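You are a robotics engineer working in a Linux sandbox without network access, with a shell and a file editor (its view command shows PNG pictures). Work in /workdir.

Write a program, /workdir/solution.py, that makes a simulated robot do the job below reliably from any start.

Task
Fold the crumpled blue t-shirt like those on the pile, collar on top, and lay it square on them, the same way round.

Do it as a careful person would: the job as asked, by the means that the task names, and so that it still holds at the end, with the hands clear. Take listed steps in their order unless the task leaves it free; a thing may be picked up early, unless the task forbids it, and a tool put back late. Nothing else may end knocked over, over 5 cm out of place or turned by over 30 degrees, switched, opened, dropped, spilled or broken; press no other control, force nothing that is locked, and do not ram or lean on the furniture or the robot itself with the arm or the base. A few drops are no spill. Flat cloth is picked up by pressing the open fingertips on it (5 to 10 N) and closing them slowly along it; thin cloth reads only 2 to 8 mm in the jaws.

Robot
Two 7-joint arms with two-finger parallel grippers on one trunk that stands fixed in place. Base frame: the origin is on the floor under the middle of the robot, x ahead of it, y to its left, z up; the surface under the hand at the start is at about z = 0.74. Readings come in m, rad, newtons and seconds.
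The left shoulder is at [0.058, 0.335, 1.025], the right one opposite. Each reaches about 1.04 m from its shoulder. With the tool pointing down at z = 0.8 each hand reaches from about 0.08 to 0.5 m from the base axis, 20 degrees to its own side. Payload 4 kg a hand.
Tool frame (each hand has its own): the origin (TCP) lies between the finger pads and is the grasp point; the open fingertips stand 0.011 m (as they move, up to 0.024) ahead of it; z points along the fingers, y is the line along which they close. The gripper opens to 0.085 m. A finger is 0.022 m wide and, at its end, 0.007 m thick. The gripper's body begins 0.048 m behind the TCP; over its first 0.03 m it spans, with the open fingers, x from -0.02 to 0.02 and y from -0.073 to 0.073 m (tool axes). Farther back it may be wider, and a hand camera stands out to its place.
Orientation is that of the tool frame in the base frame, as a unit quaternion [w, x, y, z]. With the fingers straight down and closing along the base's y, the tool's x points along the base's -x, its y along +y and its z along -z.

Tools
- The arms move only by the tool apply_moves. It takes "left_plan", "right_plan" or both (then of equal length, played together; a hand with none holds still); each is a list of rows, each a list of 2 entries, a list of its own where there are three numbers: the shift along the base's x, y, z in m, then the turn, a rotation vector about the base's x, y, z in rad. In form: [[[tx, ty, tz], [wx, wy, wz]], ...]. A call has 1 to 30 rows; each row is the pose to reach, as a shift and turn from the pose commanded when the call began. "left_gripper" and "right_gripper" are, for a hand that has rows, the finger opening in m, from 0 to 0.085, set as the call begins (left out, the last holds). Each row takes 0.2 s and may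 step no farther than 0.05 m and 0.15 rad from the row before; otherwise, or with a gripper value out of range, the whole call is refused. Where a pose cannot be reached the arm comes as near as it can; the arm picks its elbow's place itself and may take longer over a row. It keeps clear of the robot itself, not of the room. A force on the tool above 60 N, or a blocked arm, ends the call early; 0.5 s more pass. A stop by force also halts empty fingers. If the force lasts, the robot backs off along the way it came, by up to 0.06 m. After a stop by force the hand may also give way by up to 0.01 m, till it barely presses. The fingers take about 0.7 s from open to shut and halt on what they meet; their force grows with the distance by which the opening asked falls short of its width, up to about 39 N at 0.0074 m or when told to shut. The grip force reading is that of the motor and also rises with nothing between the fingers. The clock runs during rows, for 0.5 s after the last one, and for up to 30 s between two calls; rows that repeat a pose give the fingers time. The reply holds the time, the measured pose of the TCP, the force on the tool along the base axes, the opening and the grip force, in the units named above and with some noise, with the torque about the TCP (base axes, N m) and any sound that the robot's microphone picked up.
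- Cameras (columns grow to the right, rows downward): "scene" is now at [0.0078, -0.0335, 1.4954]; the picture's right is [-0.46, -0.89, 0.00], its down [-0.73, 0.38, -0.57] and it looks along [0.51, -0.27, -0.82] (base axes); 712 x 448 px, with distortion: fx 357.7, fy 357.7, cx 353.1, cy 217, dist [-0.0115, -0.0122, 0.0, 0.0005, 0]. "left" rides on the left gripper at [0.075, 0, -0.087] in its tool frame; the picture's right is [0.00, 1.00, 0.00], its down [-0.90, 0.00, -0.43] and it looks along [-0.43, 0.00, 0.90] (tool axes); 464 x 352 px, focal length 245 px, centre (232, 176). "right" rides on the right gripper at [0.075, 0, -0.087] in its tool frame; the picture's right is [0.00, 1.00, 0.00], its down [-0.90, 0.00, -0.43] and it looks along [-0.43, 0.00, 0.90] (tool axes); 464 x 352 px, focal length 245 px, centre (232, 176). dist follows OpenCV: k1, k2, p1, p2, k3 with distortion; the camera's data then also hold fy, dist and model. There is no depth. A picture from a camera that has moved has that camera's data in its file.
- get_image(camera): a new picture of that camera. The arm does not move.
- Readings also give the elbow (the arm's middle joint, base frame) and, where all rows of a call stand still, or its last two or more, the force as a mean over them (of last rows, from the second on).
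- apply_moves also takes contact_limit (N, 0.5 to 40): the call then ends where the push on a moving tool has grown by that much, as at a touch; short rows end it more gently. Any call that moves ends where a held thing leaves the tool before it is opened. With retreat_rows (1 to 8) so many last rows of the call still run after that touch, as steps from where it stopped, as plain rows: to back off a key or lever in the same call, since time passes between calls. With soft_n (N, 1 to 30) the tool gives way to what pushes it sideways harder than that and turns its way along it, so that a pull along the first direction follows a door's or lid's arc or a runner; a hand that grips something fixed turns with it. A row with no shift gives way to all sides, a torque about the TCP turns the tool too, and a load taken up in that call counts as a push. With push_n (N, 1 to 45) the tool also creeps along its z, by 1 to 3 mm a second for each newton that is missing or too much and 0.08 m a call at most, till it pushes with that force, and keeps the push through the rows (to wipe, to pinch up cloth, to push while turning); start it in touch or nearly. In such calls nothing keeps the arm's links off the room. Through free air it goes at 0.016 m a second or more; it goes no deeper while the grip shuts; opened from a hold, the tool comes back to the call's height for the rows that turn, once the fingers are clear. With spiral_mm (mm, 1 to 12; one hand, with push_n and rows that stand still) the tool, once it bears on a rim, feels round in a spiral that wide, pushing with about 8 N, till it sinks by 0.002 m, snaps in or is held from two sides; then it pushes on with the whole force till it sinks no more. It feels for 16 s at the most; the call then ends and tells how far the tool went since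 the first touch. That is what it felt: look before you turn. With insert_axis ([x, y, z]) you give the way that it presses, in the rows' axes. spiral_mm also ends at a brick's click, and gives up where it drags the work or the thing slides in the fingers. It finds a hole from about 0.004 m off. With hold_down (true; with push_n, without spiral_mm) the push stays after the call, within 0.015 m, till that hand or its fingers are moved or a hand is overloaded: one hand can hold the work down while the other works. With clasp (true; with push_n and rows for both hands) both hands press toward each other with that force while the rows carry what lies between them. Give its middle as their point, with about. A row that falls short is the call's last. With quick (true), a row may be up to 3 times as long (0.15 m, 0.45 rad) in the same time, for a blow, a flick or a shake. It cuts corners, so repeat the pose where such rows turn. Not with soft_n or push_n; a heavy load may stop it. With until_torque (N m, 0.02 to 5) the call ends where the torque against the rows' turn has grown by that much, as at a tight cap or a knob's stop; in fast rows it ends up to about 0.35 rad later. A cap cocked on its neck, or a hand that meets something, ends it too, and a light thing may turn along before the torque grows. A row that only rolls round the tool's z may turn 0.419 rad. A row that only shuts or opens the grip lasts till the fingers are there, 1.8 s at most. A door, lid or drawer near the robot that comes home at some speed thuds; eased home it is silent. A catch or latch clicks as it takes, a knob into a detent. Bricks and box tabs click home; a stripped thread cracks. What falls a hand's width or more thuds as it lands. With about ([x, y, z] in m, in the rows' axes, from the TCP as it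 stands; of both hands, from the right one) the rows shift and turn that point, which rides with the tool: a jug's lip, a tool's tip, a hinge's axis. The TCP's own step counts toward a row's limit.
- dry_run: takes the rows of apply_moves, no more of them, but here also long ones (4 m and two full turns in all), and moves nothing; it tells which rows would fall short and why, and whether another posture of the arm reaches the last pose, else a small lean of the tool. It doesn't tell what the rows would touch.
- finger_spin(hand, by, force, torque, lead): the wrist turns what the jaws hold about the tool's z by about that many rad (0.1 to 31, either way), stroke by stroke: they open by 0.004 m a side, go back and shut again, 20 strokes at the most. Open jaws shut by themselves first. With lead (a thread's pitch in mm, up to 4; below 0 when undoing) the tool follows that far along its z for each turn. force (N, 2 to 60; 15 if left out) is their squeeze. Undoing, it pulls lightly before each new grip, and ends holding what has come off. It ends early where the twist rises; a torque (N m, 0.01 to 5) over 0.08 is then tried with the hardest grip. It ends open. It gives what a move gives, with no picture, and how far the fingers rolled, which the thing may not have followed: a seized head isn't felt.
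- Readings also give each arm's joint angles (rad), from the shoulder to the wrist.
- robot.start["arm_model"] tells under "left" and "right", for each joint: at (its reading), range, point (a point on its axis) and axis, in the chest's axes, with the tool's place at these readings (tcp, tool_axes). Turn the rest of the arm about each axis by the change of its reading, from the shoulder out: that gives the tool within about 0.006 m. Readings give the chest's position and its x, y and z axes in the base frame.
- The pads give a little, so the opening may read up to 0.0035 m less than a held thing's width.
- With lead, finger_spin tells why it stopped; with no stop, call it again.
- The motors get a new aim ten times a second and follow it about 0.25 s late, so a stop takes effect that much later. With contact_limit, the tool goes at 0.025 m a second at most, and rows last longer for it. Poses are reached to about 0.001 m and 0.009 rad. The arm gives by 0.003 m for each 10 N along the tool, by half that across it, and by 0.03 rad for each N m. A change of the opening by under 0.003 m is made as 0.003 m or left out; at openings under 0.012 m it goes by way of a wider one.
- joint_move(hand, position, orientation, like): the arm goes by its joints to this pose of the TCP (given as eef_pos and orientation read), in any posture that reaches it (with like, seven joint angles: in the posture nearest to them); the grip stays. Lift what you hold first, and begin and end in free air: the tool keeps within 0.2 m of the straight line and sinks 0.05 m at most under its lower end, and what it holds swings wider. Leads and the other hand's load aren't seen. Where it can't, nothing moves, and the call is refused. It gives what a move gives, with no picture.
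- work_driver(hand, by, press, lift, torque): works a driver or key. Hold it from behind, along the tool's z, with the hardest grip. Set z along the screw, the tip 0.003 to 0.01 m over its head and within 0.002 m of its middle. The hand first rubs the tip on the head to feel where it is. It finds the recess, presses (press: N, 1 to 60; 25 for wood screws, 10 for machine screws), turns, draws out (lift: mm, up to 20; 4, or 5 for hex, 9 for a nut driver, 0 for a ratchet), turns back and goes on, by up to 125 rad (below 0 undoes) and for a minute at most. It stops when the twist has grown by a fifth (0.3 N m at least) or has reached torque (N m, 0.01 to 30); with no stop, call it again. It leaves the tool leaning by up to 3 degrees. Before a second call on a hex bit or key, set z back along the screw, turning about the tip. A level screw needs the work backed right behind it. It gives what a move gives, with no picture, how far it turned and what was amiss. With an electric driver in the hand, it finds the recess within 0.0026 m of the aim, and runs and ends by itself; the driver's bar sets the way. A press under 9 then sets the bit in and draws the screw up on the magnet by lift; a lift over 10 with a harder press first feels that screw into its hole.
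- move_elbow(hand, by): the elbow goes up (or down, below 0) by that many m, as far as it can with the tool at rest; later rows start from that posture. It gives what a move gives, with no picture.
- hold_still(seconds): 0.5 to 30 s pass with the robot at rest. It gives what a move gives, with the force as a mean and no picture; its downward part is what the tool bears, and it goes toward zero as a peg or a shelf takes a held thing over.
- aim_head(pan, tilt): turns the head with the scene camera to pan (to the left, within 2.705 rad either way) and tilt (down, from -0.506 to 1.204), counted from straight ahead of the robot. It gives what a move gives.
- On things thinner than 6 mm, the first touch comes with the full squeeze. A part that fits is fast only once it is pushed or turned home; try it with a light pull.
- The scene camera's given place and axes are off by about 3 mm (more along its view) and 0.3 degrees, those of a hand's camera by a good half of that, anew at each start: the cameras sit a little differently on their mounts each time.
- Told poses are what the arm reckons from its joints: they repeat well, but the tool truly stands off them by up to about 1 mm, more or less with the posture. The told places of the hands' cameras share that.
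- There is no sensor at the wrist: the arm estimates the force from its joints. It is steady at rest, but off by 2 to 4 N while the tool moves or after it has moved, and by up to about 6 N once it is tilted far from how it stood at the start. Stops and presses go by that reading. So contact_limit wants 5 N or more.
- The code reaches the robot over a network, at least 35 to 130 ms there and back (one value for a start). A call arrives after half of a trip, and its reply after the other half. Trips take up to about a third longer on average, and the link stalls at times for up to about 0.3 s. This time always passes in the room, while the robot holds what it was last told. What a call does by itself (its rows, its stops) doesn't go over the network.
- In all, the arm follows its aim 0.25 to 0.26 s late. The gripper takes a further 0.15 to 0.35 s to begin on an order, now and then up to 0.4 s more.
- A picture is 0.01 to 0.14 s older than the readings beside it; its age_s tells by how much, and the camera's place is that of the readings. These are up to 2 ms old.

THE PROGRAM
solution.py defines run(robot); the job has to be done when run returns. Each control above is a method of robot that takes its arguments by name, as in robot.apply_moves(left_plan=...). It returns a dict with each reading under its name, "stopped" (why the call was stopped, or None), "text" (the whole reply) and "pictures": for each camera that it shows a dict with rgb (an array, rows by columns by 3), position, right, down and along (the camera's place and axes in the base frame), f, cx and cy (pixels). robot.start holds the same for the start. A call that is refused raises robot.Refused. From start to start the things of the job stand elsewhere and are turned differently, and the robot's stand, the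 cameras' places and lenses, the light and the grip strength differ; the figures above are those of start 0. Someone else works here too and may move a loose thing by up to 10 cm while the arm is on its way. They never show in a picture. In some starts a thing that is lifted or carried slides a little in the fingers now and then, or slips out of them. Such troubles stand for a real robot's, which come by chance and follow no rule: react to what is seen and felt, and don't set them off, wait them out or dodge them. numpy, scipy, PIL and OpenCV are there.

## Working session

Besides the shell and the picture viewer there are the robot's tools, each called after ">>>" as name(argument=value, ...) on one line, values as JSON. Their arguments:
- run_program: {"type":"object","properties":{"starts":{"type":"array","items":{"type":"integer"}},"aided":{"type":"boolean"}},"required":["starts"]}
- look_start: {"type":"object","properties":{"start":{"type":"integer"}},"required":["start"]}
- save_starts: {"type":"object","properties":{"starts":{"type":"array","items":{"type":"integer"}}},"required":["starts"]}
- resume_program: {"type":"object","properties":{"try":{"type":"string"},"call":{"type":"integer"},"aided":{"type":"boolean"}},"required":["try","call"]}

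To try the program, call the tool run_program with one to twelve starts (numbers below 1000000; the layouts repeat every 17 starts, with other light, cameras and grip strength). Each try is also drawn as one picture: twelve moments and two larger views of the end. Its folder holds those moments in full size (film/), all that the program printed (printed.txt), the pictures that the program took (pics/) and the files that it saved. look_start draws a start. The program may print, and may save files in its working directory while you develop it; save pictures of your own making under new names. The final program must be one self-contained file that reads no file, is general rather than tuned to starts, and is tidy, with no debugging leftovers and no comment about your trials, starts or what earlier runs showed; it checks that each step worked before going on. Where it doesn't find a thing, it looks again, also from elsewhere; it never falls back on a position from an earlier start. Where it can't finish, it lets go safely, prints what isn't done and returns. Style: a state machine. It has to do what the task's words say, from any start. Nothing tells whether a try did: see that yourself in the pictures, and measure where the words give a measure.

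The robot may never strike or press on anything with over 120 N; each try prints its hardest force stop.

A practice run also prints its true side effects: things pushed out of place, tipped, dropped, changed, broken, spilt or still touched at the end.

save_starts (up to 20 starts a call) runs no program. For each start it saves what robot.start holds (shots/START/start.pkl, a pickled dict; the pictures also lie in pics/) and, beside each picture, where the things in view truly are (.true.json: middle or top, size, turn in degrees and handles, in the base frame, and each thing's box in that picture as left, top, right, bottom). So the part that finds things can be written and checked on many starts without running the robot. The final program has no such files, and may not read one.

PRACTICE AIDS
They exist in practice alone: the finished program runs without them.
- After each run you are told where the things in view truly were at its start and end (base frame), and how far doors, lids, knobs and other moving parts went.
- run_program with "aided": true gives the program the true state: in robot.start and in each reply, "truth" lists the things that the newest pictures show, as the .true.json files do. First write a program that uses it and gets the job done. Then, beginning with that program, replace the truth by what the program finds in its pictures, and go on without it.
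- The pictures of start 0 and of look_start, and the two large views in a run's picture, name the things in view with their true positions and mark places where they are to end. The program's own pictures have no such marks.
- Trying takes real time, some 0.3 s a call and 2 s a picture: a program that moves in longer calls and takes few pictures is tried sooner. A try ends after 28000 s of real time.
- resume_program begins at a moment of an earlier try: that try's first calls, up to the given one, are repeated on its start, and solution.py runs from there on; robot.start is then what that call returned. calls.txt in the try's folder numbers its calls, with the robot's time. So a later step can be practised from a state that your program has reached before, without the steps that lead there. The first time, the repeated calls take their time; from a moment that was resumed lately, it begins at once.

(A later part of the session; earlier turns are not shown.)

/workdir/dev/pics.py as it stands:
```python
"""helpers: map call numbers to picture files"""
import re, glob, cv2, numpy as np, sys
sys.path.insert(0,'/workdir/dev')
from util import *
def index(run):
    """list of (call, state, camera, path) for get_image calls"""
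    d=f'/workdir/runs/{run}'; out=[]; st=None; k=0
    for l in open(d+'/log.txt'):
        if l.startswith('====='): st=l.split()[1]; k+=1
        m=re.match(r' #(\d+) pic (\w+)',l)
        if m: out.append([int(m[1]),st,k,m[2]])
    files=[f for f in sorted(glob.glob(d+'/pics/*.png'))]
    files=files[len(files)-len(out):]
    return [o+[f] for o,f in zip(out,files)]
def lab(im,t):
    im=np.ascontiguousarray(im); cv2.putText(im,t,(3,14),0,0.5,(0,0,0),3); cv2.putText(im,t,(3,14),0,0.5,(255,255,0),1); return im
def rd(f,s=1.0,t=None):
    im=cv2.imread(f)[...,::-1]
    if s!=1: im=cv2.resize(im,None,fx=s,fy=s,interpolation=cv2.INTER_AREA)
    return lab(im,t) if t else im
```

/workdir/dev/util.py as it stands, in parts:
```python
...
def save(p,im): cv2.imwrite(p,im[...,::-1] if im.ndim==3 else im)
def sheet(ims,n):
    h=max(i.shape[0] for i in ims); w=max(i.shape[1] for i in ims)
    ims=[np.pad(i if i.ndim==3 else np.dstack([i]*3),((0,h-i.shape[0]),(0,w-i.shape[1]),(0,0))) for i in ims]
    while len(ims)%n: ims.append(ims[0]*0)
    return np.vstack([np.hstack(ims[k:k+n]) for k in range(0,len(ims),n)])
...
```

View /tmp/s.png

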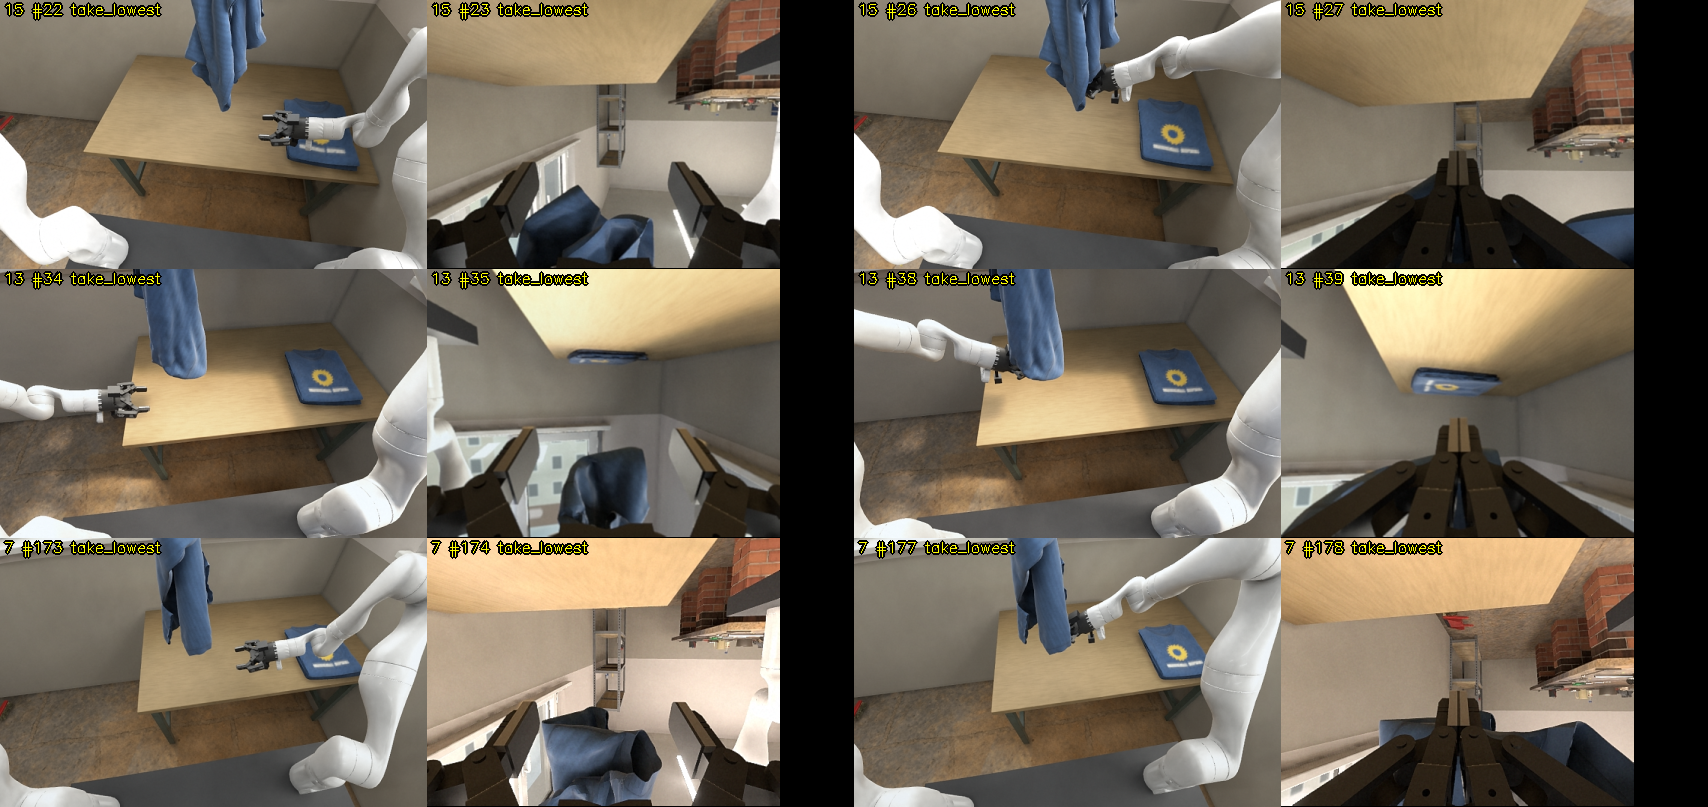

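```bash
cd /workdir && sed -n '/===== fold_hem/,/===== turn/p' runs/010_start0/log.txt | grep "apply" | cut -c1-100 | sed -n '1,5p;25,29p'; sed -n '/===== fold_hem/,/===== pick/p' runs/010_start16/log.txt | grep "apply" | cut -c1-180 | sed -n '1,5p'; for s in 0 2 5 7; do sed -n '/===== take_hem/,/===== lay_by_hem/p' runs/010_start$s/log.txt | grep "apply" | cut -c1-180; done; python - <<'E'
import sys; sys.path.insert(0,'/workdir/dev')
from pics import *
ims=[]
for s,st,cam in ((0,'fold_hem','left'),(16,'fold_hem','right'),(12,'turn_over','left'),(12,'turn_over','right'),(7,'take_hem','left'),(2,'take_hem','left')):
    I=[x for x in index(f'010_start{s}') if x[1]==st and x[3]==cam]
    ims+=[rd(x[4],0.8,f'{s} #{x[0]} {x[1]}') for x in I[:2]]
save('/tmp/s.png',sheet(ims,4))
E
```

```text
 #144 apply_moves l9 real 2 t=211.0 | [0.929 0.184 0.086] F[0.0, 0.0, -0.9] w0.0504 e0.27 | [ 0.558 
 #147 apply_moves l2 real 1 t=212.3 | [0.934 0.185 0.028] F[-0.1, -0.6, 2.7] w0.0504 e0.28 | [ 0.558
 #148 apply_moves l2 real 5 t=213.3 | [0.936 0.186 0.025] F[0.2, -0.9, 2.6] w0.0504 e0.28 | [ 0.558 
 #149 apply_moves l1 real 7 t=214.8 | [0.936 0.186 0.025] F[0.3, -0.9, 2.6] w0.0 e0.28 | [ 0.558 -0.
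 #151 apply_moves l1,r1 real 8 t=216.4 | [0.936 0.186 0.024] F[-0.7, 0.3, 2.2] w0.0601 e0.27 | [ 0.5
 #188 apply_moves l9 real 2 t=263.6 | [0.935 0.184 0.109] F[-0.4, -0.9, 4.6] w0.0497 e0.28 | [ 0.557
 #191 apply_moves l3 real 5 t=265.1 | [0.93  0.186 0.009] F[0.3, 0.1, 7.0] w0.0497 e0.28 | [ 0.558 -
 #192 apply_moves l2 real 10 t=266.0 | [0.931 0.186 0.009] F[-3.2, -1.1, 9.3] w0.0501 e0.28 | [ 0.55
 #193 apply_moves l1 real 28 t=268.4 | [0.935 0.185 0.011] F[0.6, -0.8, 11.3] w0.0044 e0.28 | [ 0.55
 #195 apply_moves l13 real 44 t=271.6 | [0.544 0.159 0.023] F[5.0, 1.6, 9.8] w0.004 e0.25 | [ 0.558 
 #129 apply_moves l8,r8 real 4 t=199.6 | [0.797 0.129 0.088] F[1.9, 1.5, 1.3] w0.0505 e0.23 | [ 0.834 -0.132  0.093] F[-0.2, -0.8, 2.2] w0.0505 e-0.24 
 #133 apply_moves l2,r2 real 17 t=201.7 | [0.798 0.128 0.016] F[2.1, 1.7, 0.7] w0.0505 e0.22 | [ 0.835 -0.132  0.013] F[1.5, 0.5, 2.3] w0.0505 e-0.24 
 #134 apply_moves l2,r2 real 10 t=202.7 | [0.8   0.128 0.01 ] F[2.3, 0.8, 0.8] w0.0508 e0.22 | [ 0.837 -0.133  0.01 ] F[-0.7, 1.2, 1.5] w0.0505 e-0.24 
 #135 apply_moves l1,r1 real 81 t=208.3 | [0.805 0.126 0.008] F[0.3, 0.4, 8.9] w0.0063 e0.22 | [ 0.839 -0.131  0.005] F[-3.0, -0.5, 7.7] w0.0 e-0.24 
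 #138 apply_moves l1,r1 real 32 t=211.1 | [0.805 0.126 0.009] F[1.6, 0.7, -0.8] w0.0597 e0.22 | [ 0.839 -0.132  0.005] F[-0.6, -1.8, 0.9] w0.0597 e-0.24 
 #72 apply_moves l8,r8 real 3 t=117.7 | [0.517 0.391 0.083] F[1.2, -0.2, 0.7] w0.0348 e0.35 | [ 0.453 -0.037  0.083] F[0.0, 0.2, -1.2] w0.0352 e-0.22 
 #76 apply_moves l3,r3 real 9 t=119.0 | [0.518 0.392 0.004] F[0.4, 1.0, 5.7] w0.0348 e0.35 | [ 0.453 -0.035  0.004] F[0.7, 0.4, 2.6] w0.0352 e-0.19 
 #77 apply_moves l2,r2 real 19 t=120.0 | [0.518 0.392 0.003] F[0.4, 1.2, 6.3] w0.0352 e0.35 | [ 0.453 -0.035  0.003] F[-0.2, 0.7, 5.7] w0.0352 e-0.19 
 #78 apply_moves l1,r1 real 107 t=125.5 | [0.519 0.392 0.004] F[-0.1, 0.8, 6.9] w0.0023 e0.36 | [ 0.453 -0.034  0.005] F[-1.3, 1.3, 7.8] w0.0032 e-0.19 
 #72 apply_moves l9,r9 real 3 t=117.4 | [0.398 0.524 0.081] F[0.9, -1.4, -0.3] w0.0452 e0.41 | [0.397 0.117 0.083] F[1.6, -0.8, -0.2] w0.0449 e-0.05 
 #76 apply_moves l3,r3 real 7 t=119.1 | [0.397 0.525 0.003] F[-2.4, 0.2, 1.3] w0.0452 e0.44 | [0.395 0.118 0.003] F[-1.0, -1.4, 3.9] w0.0449 e-0.02 
 #77 apply_moves l2,r2 real 18 t=120.1 | [0.397 0.524 0.002] F[-3.1, -0.8, 7.2] w0.0452 e0.44 | [0.396 0.118 0.003] F[-1.4, -2.4, 5.3] w0.0452 e-0.03 
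 #78 apply_moves l1,r1 real 100 t=125.8 | [0.398 0.524 0.005] F[-0.3, -1.4, 6.5] w0.002 e0.44 | [0.396 0.119 0.005] F[0.7, -1.5, 7.2] w0.0041 e-0.03 
 #69 apply_moves l9,r9 real 3 t=118.0 | [ 0.414 -0.086  0.081] F[1.9, 0.1, 0.5] w0.0352 e0.14 | [ 0.456 -0.513  0.081] F[-1.8, -0.9, 0.1] w0.0352 e-0.41 
 #73 apply_moves l2,r2 real 7 t=119.3 | [ 0.414 -0.086  0.003] F[-2.5, -0.5, 6.6] w0.0355 e0.12 | [ 0.457 -0.512  0.004] F[-1.1, -1.4, 6.5] w0.0355 e-0.43 
 #74 apply_moves l2,r2 real 17 t=120.2 | [ 0.414 -0.086  0.003] F[-0.6, 0.1, 6.3] w0.0355 e0.12 | [ 0.457 -0.512  0.003] F[-1.1, -0.3, 8.7] w0.0352 e-0.43 
 #75 apply_moves l1,r1 real 126 t=125.8 | [ 0.415 -0.086  0.004] F[2.6, -1.0, 7.6] w0.0019 e0.12 | [ 0.456 -0.512  0.005] F[-1.4, -1.4, 7.2] w0.0033 e-0.42 
 #65 apply_moves l8,r8 real 3 t=107.4 | [0.451 0.034 0.083] F[-0.1, 0.9, -0.2] w0.0455 e0.22 | [ 0.482 -0.4    0.083] F[0.0, -1.4, 0.9] w0.0451 e-0.35 
 #69 apply_moves l3,r3 real 6 t=109.1 | [0.452 0.034 0.002] F[0.3, 0.8, 4.1] w0.0455 e0.19 | [ 0.481 -0.4    0.002] F[-1.6, -2.8, 2.9] w0.0451 e-0.36 
 #70 apply_moves l2,r2 real 13 t=110.1 | [0.452 0.034 0.002] F[0.0, 0.9, 6.4] w0.046 e0.19 | [ 0.481 -0.4    0.002] F[-2.0, -2.7, 6.1] w0.0455 e-0.36 
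 #71 apply_moves l1,r1 real 60 t=112.8 | [0.453 0.033 0.004] F[-0.3, 1.5, 8.1] w0.0035 e0.19 | [ 0.482 -0.399  0.004] F[1.2, -1.8, 8.4] w0.0035 e-0.36 
```

View /tmp/s.png

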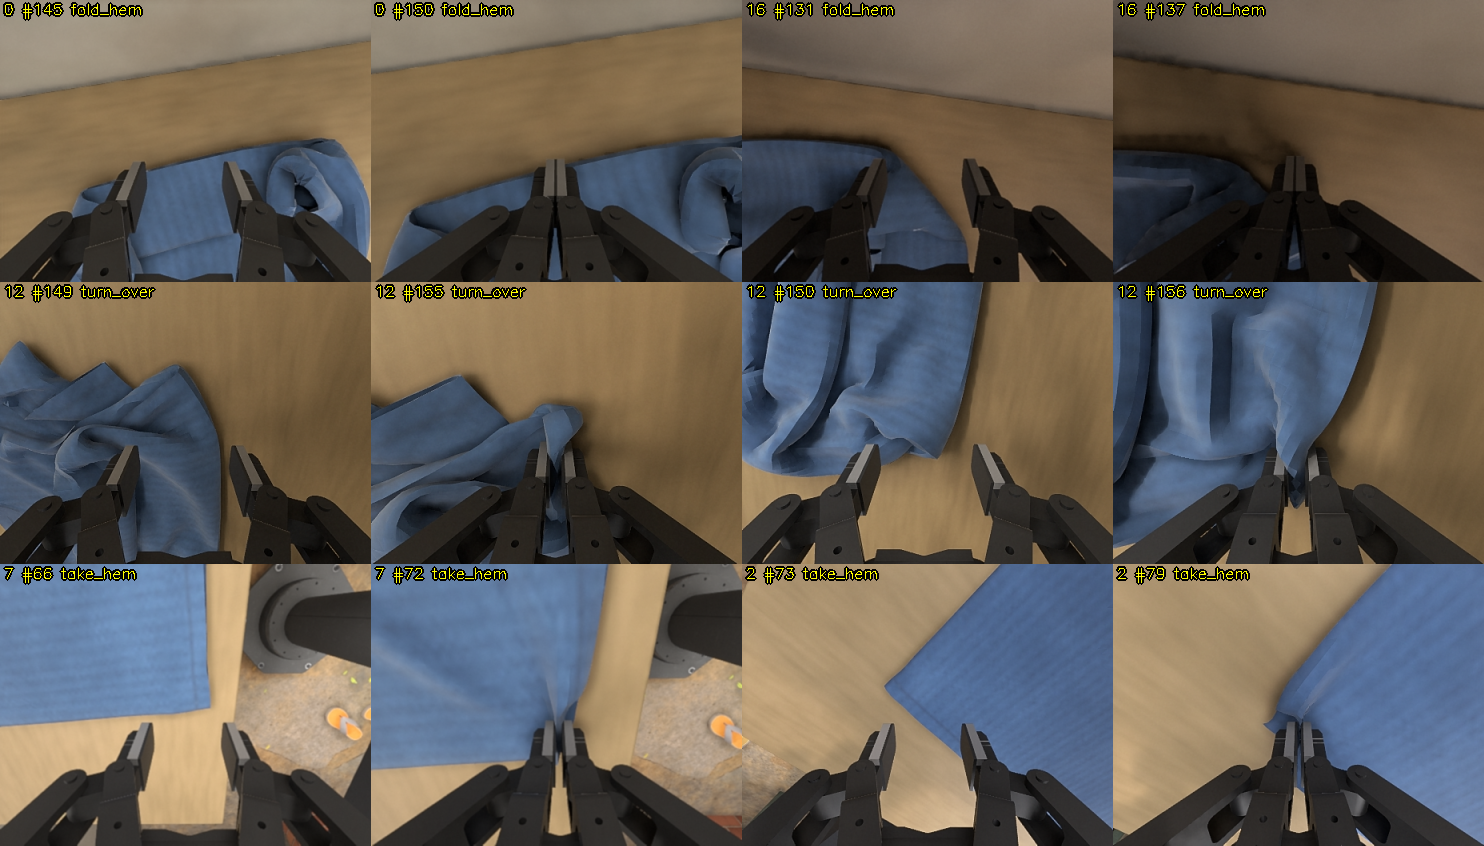

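```bash
cd /workdir && wc -l src/*.py dev/*.py && cat src/1_head.py src/2_see.py
```

```text
   74 src/1_head.py
  263 src/2_see.py
  244 src/3_move.py
  143 src/4_bench.py
  236 src/5_unfold.py
  118 src/6_fold.py
   72 src/7_stack.py
   11 dev/build.py
    9 dev/draw.py
   18 dev/e1.py
   20 dev/e2.py
  143 dev/e3.py
    7 dev/ed.py
   14 dev/held.py
   67 dev/hooks.py
   36 dev/kin.py
   59 dev/lib0.py
   85 dev/mock.py
   41 dev/mock0.py
    1 dev/mock_end.py
   20 dev/pics.py
   12 dev/ps.py
   10 dev/t1.py
    9 dev/t2.py
   46 dev/util.py
   11 dev/vs.py
 1769 total
"""Fold the crumpled t-shirt like those on the pile and lay it square on them."""
from contextlib import suppress

import cv2
import numpy as np
from scipy.interpolate import interp1d
from scipy.ndimage import binary_fill_holes, label, map_coordinates
from scipy.optimize import least_squares
from scipy.spatial.transform import Rotation, Slerp

HANDS = ("left", "right")
SIDE = {"left": 1, "right": -1}
OTHER = {"left": "right", "right": "left"}
TABLE, TABLE_SIZE = 0.74, (0.70, 1.20)
rad = np.radians

# The flat shirt: (sideways from its middle line, up from its hem), in m.
HEM = np.array([0.235, 0.0])
ARMPIT = np.array([0.237, 0.405])
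CUFF = np.array([0.290, 0.385])
TIP = np.array([0.367, 0.515])
SHOULDER = np.array([0.200, 0.625])
COLLAR = np.array([0.078, 0.686])
HALF_OUTLINE = np.array([HEM, ARMPIT, CUFF, TIP, SHOULDER, [0.095, 0.668], COLLAR, [0.03, 0.670]])
OUTLINE = np.vstack([HALF_OUTLINE, HALF_OUTLINE[::-1] * [-1, 1]])
LENGTH = COLLAR[1]


def unit(v):
    return np.asarray(v, float) / max(np.linalg.norm(v), 1e-9)


def heading(v):
    return np.arctan2(v[1], v[0])


def direction(angle):
    return np.array([np.cos(angle), np.sin(angle)])


def wrap(angle, period=2 * np.pi):
    return (angle + period / 2) % period - period / 2


class Frame:
    """A place and a heading in a plane. Its own coordinates are (to the right, ahead)."""

    def __init__(self, origin, angle):
        self.origin, self.angle = np.array(origin, float), angle
        self.ahead = direction(angle)
        self.right = direction(angle - np.pi / 2)

    def out(self, points):
        return self.origin + np.asarray(points) @ np.array([self.right, self.ahead])

    def into(self, points):
        return (np.asarray(points) - self.origin) @ np.array([self.right, self.ahead]).T


class Box(Frame):
    """A rectangle about its middle; size is (width, length)."""

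    def __init__(self, origin, angle, size):
        super().__init__(origin, angle)
        self.size = np.array(size, float)

    def corners(self, margin=0.0):
        return self.out(np.array([[-1, -1], [1, -1], [1, 1], [-1, 1]]) * (self.size / 2 + margin))

    def beyond(self, points):
        """How far points lie outside the rectangle (below zero inside)."""
        return (np.abs(self.into(points)) - self.size / 2).max(axis=-1)


# ---------------------------------------------------------------- seeing

BLUE, BLUISH = 0.10, 0.0                # blueness within the cloth, and at its very edge


def project(camera, points):
    """Pixel columns and rows of points; far outside the picture for those that it cannot show."""
    d = np.asarray(points, float) - camera["position"]
    depth = np.maximum(d @ camera["along"], 1e-3)
    x, y = d @ camera["right"] / depth, d @ camera["down"] / depth
    if camera.get("dist") is not None:
        k1, k2, p1, p2, k3 = camera["dist"]
        x, y = np.clip(x, -20, 20), np.clip(y, -20, 20)
        r2 = np.minimum(x * x + y * y, 2.5)
        gain = 1 + k1 * r2 + k2 * r2 ** 2 + k3 * r2 ** 3
        x, y = (x * gain + 2 * p1 * x * y + p2 * (r2 + 2 * x * x),
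                y * gain + 2 * p2 * x * y + p1 * (r2 + 2 * y * y))
    return np.stack([camera["f"] * x + camera["cx"], camera.get("fy", camera["f"]) * y + camera["cy"]], -1)


def blueness(rgb):
    smooth = cv2.GaussianBlur(rgb.astype(np.float32), (0, 0), 0.7)
    red, blue = smooth[..., 0], smooth[..., 2]
    return (blue - red) / (blue + red + 10)


def draw_ball(mask, camera, centre, radius):
    sight = centre - camera["position"]
    if sight @ camera["along"] > max(1.5 * radius, 0.45 * np.linalg.norm(sight)):
        across = unit(np.cross(sight, camera["down"]))
        rim = direction(rad(np.arange(0, 360, 30))).T @ [across, unit(np.cross(sight, across))]
        draw_hull(mask, camera, centre + radius * rim)


def draw_hull(mask, camera, points):
    cv2.fillConvexPoly(mask, cv2.convexHull(np.round(project(camera, points)).astype(np.int32)), 1)


def disc(radius):
    return cv2.getStructuringElement(cv2.MORPH_ELLIPSE, (2 * radius + 1,) * 2)


def grown(mask, radius):
    return cv2.dilate(mask.astype(np.uint8), disc(radius)) > 0


def blobs(mask, least=1):
    """Connected parts of a mask, the largest first."""
    count, labels, stats, _ = cv2.connectedComponentsWithStats(mask.astype(np.uint8))
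    order = sorted(range(1, count), key=lambda i: -stats[i, cv2.CC_STAT_AREA])
    return [labels == i for i in order if stats[i, cv2.CC_STAT_AREA] >= least]


class View:
    """A picture laid out on a plane: where it shows cloth, where print, and where it tells nothing."""

    STEP = 0.0025

    def __init__(self, camera, hidden, low, high, place):
        self.low = np.array(low, float)
        a, b = np.meshgrid(*(np.arange(*span, self.STEP) for span in zip(low, high)), indexing="ij")
        pixels = project(camera, np.stack(np.broadcast_arrays(*place(a, b)), -1)).astype(np.float32)
        self.rgb = cv2.remap(camera["rgb"], pixels, None, cv2.INTER_LINEAR)
        self.known = cv2.remap((~hidden).astype(np.float32), pixels, None, cv2.INTER_LINEAR) > 0.99
        blue = cv2.medianBlur(cv2.remap(blueness(camera["rgb"]), pixels, None, cv2.INTER_LINEAR), 3)
        self.blue = grown((blue > BLUE) & self.known, 2) & (blue > BLUISH) & self.known
        self.cloth = binary_fill_holes(self.blue)

    def keep_largest(self):
        parts = blobs(self.cloth, 200)
        self.cloth = parts[0] if parts else np.zeros_like(self.cloth)
        return self

    def leave_out(self, frame):
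        """Forget all that lies ahead of a frame."""
        beyond = self.polygon(frame.out([[-2, 0], [2, 0], [2, 2], [-2, 2]]))
        self.known[beyond] = self.cloth[beyond] = False

    def points(self, mask):
        return np.argwhere(mask) * self.STEP + self.low

    def area(self, mask):
        return np.count_nonzero(mask) * self.STEP ** 2

    def polygon(self, corners):
        cells = (np.asarray(corners) - self.low)[:, ::-1] / self.STEP
        mask = np.zeros(self.cloth.shape, np.uint8)
        return cv2.fillPoly(mask, [np.round(cells * 8).astype(np.int32)], 1, shift=3) > 0

    def edge(self):
        """Points of the cloth's outline, without those where something hides it."""
        return self.points(self.cloth & grown(~self.cloth, 1) & ~grown(~self.known, 2))

    def differs(self, other):
        changed = (self.cloth != other.cloth) & (self.blue != other.blue) & self.known & other.known
        return self.area(~grown(~changed, 3)) > 0.001

    def printed(self):
        """The bright print within the cloth."""
        plain = self.blue & self.cloth
        if not plain.any():
            return plain
        return self.cloth & self.known & ~self.blue & (self.rgb[..., 0] > 1.6 * np.median(self.rgb[plain][:, 0]))

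    def shows_print(self):
        log('print area', self.area(self.printed()) * 1e4)  #dbg
        return self.area(self.printed()) > 0.0002


def find_table(view):
    """Near, far, right and left edge of the table top: the strongest straight borders round the cloth."""
    light = np.log(cv2.GaussianBlur(view.rgb.astype(np.float32), (0, 0), 1.2) + 10)
    usable = ~grown(view.cloth | ~view.known, 5)
    steps = [np.minimum(np.abs(np.gradient(light, axis=i)).sum(2), 0.12) * usable for i in (0, 1)]
    depth, width = (round(size / view.STEP) for size in TABLE_SIZE)
    across, along = np.cumsum(steps[0], 1), np.cumsum(steps[1], 0)
    across, along = across[:, width:] - across[:, :-width], along[depth:] - along[:-depth]
    score = across[depth:] + across[:-depth] + along[:, width:] + along[:, :-width]
    total = cv2.integral(view.cloth.astype(np.uint8))[:-1, :-1]
    covered = total[depth:, width:] - total[:-depth, width:] - total[depth:, :-width] + total[:-depth, :-width]
    score[covered < 0.9 * covered.max()] = 0
    near, right = view.low + view.STEP * np.array(np.unravel_index(score.argmax(), score.shape))
    return near, near + TABLE_SIZE[0], right, right + TABLE_SIZE[1]


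def fit_box(edge, guess, tolerance=0.004):
    """The rectangle that most of an outline follows."""
    def misfit(p):
        return np.r_[Box(p[:2], p[2], p[3:]).beyond(edge), 0.05 * (p[3:] - guess.size)]

    p = np.r_[guess.origin, guess.angle, guess.size]
    for scale in (3 * tolerance, tolerance):
        p = least_squares(misfit, p, loss="cauchy", f_scale=scale, x_scale=[1, 1, 5, 1, 1]).x
    return Box(p[:2], p[2], p[3:])


def bounding_box(points, angle):
    """The smallest rectangle round points, headed as nearly along the angle as it can be."""
    turn = rad(cv2.minAreaRect(points.astype(np.float32) * 1000)[2])
    frame = Frame([0, 0], angle + wrap(turn - angle, np.pi / 2))
    own = frame.into(points)
    return Box(frame.out((own.min(0) + own.max(0)) / 2), frame.angle, np.ptp(own, axis=0))


def find_prints(view):
    """Frames of the whole prints in view: at the round badge, headed from the lettering to the collar."""
    printed = view.printed()
    found = []
    for part in blobs(printed, 0.003 / view.STEP ** 2):
        badge = view.points(part)
        spread = np.sqrt(np.linalg.eigvalsh(np.cov(badge.T)))
        letters = view.points(printed & ~part) - badge.mean(0)
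        letters = letters[np.linalg.norm(letters, axis=1) < 5 * spread[1]]
        if spread[0] > 0.7 * spread[1] and len(letters) > 0.1 * len(badge):
            across = np.linalg.eigh(np.cov(letters.T))[1][:, 0]
            found.append(Frame(badge.mean(0), heading(-across * np.sign(across @ letters.mean(0)))))
    return found


def outline_distance_map(step=0.002, low=(-0.8, -0.45), cells=800):
    """A function that gives how far points lie inside the flat shirt's outline."""
    inside = np.zeros((cells, cells), np.uint8)
    cv2.fillPoly(inside, [np.round((OUTLINE - low)[:, ::-1] / step).astype(np.int32)], 1)
    depth = step * (cv2.distanceTransform(inside, cv2.DIST_L2, 5) - cv2.distanceTransform(1 - inside, cv2.DIST_L2, 5))
    return lambda points: map_coordinates(depth, np.moveaxis((points - low) / step, -1, 0), order=1, mode="nearest")


depth_in_shirt = outline_distance_map()


class Shirt(Frame):
    """The shirt lying flat, about the middle of its hem; folds are its left, right and lower fold lines."""

    def __init__(self, origin, angle, folds=(-1, 1, -1)):
        super().__init__(origin, angle)
        self.folds = np.array(folds, float)

    def depth(self, points):
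        own = self.into(points)
        left, right, lower = self.folds
        return np.minimum.reduce([depth_in_shirt(own), own[:, 0] - left, right - own[:, 0], own[:, 1] - lower])

    def folded(self, left=-1, right=1, lower=-1):
        return Shirt(self.origin, self.angle, (left, right, lower))

    def fitted(self, edge):
        """The same shirt, shifted, turned and with its folds adjusted to follow most of an outline."""
        def misfit(change):
            p = guess + change
            return np.r_[Shirt(p[:2], p[2], p[3:]).depth(edge), 0.05 * change]

        guess, change = np.r_[self.origin, self.angle, self.folds], np.zeros(6)
        for scale in (0.015, 0.005):
            change = least_squares(misfit, change, loss="cauchy", f_scale=scale, x_scale=0.02).x
        p = guess + change
        return Shirt(p[:2], p[2], p[3:])

    def agreement(self, edge):
        """The length of outline that follows the shirt's."""
        return View.STEP * np.count_nonzero(np.abs(self.depth(edge)) < 0.012)

    def box(self):
        left, right, lower = np.maximum(self.folds, [-1, -1, 0])
        return Box(self.out([(left + right) / 2, (lower + LENGTH) / 2]), self.angle, (right - left, LENGTH - lower))


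def find_shirt(view, angles, folds=(-1, 1, -1)):
    """Lay the shirt's outline on the cloth, headed near one of these angles."""
    coarse, reach = 4, 48
    step, middle = coarse * view.STEP, np.array([0, LENGTH / 2])

    def shrunk(image):
        small = cv2.blur(image.astype(np.float32), (coarse + 1,) * 2)[::coarse, ::coarse]
        return np.pad(small, 2 * reach)

    cloth, signed = shrunk(view.cloth & view.known), shrunk((2.0 * view.cloth - 1) * view.known)
    cells = np.mgrid[-reach:reach + 1, -reach:reach + 1].reshape(2, -1).T * step
    best, most = None, -np.inf
    for angle in angles:
        shirt = Shirt(Frame([0, 0], angle).out(-middle), angle, folds)
        depth = shirt.depth(cells).reshape(2 * reach + 1, -1)
        border = (depth / 0.015 * np.exp(-np.abs(depth) / 0.015)).astype(np.float32)
        score = (cv2.matchTemplate(signed, border, cv2.TM_CCORR)
                 + 0.3 * cv2.matchTemplate(cloth, (depth > 0).astype(np.float32), cv2.TM_CCORR))
        if score.max() > most:
            at = view.low + step * (np.array(np.unravel_index(score.argmax(), score.shape)) - reach)
            best, most = Shirt(at + shirt.origin, angle, folds), score.max()
    return best.fitted(view.edge())


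def find_corner(view, expected, outward):
    """The cloth's outermost point near where a corner should be, or None."""
    points = view.points(view.cloth & view.known)
    points = points[np.linalg.norm(points - expected, axis=1) < 0.1]
    if len(points) < 20:
        return None
    out = points @ unit(outward)
    rim = points[out > out.max() - 0.004]
    return rim[np.argmin(np.linalg.norm(rim - expected, axis=1))]


def find_lowest(pictures, around):
    """The lowest point of hanging cloth that all the pictures (camera, hidden pixels) show, or None."""
    span = np.arange(-0.15, 0.15, 0.005)
    cells = np.stack(np.meshgrid(around[0] + span, around[1] + span, TABLE + 0.2 + span, indexing="ij"), -1)
    solid = np.ones(cells.shape[:3], bool)
    for camera, hidden in pictures:
        blue = ((blueness(camera["rgb"]) > BLUE) & ~hidden).astype(np.uint8)
        solid[solid] = map_coordinates(blue, project(camera, cells[solid]).T[::-1], order=0) > 0
    parts, _ = label(solid)
    sizes = np.bincount(parts[solid], minlength=1)
    if sizes.max() < 40:
        return None
    body = cells[parts == sizes.argmax()]
    lowest = np.sort(body[:, 2])[3]
    return np.r_[body[body[:, 2] < lowest + 0.04, :2].mean(0), lowest - TABLE]


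def nearest_to_lines(starts, ends):
    across = [np.eye(3) - np.outer(unit(b - a), unit(b - a)) for a, b in zip(starts, ends)]
    return np.linalg.solve(sum(across), sum(m @ a for m, a in zip(across, starts)))
```

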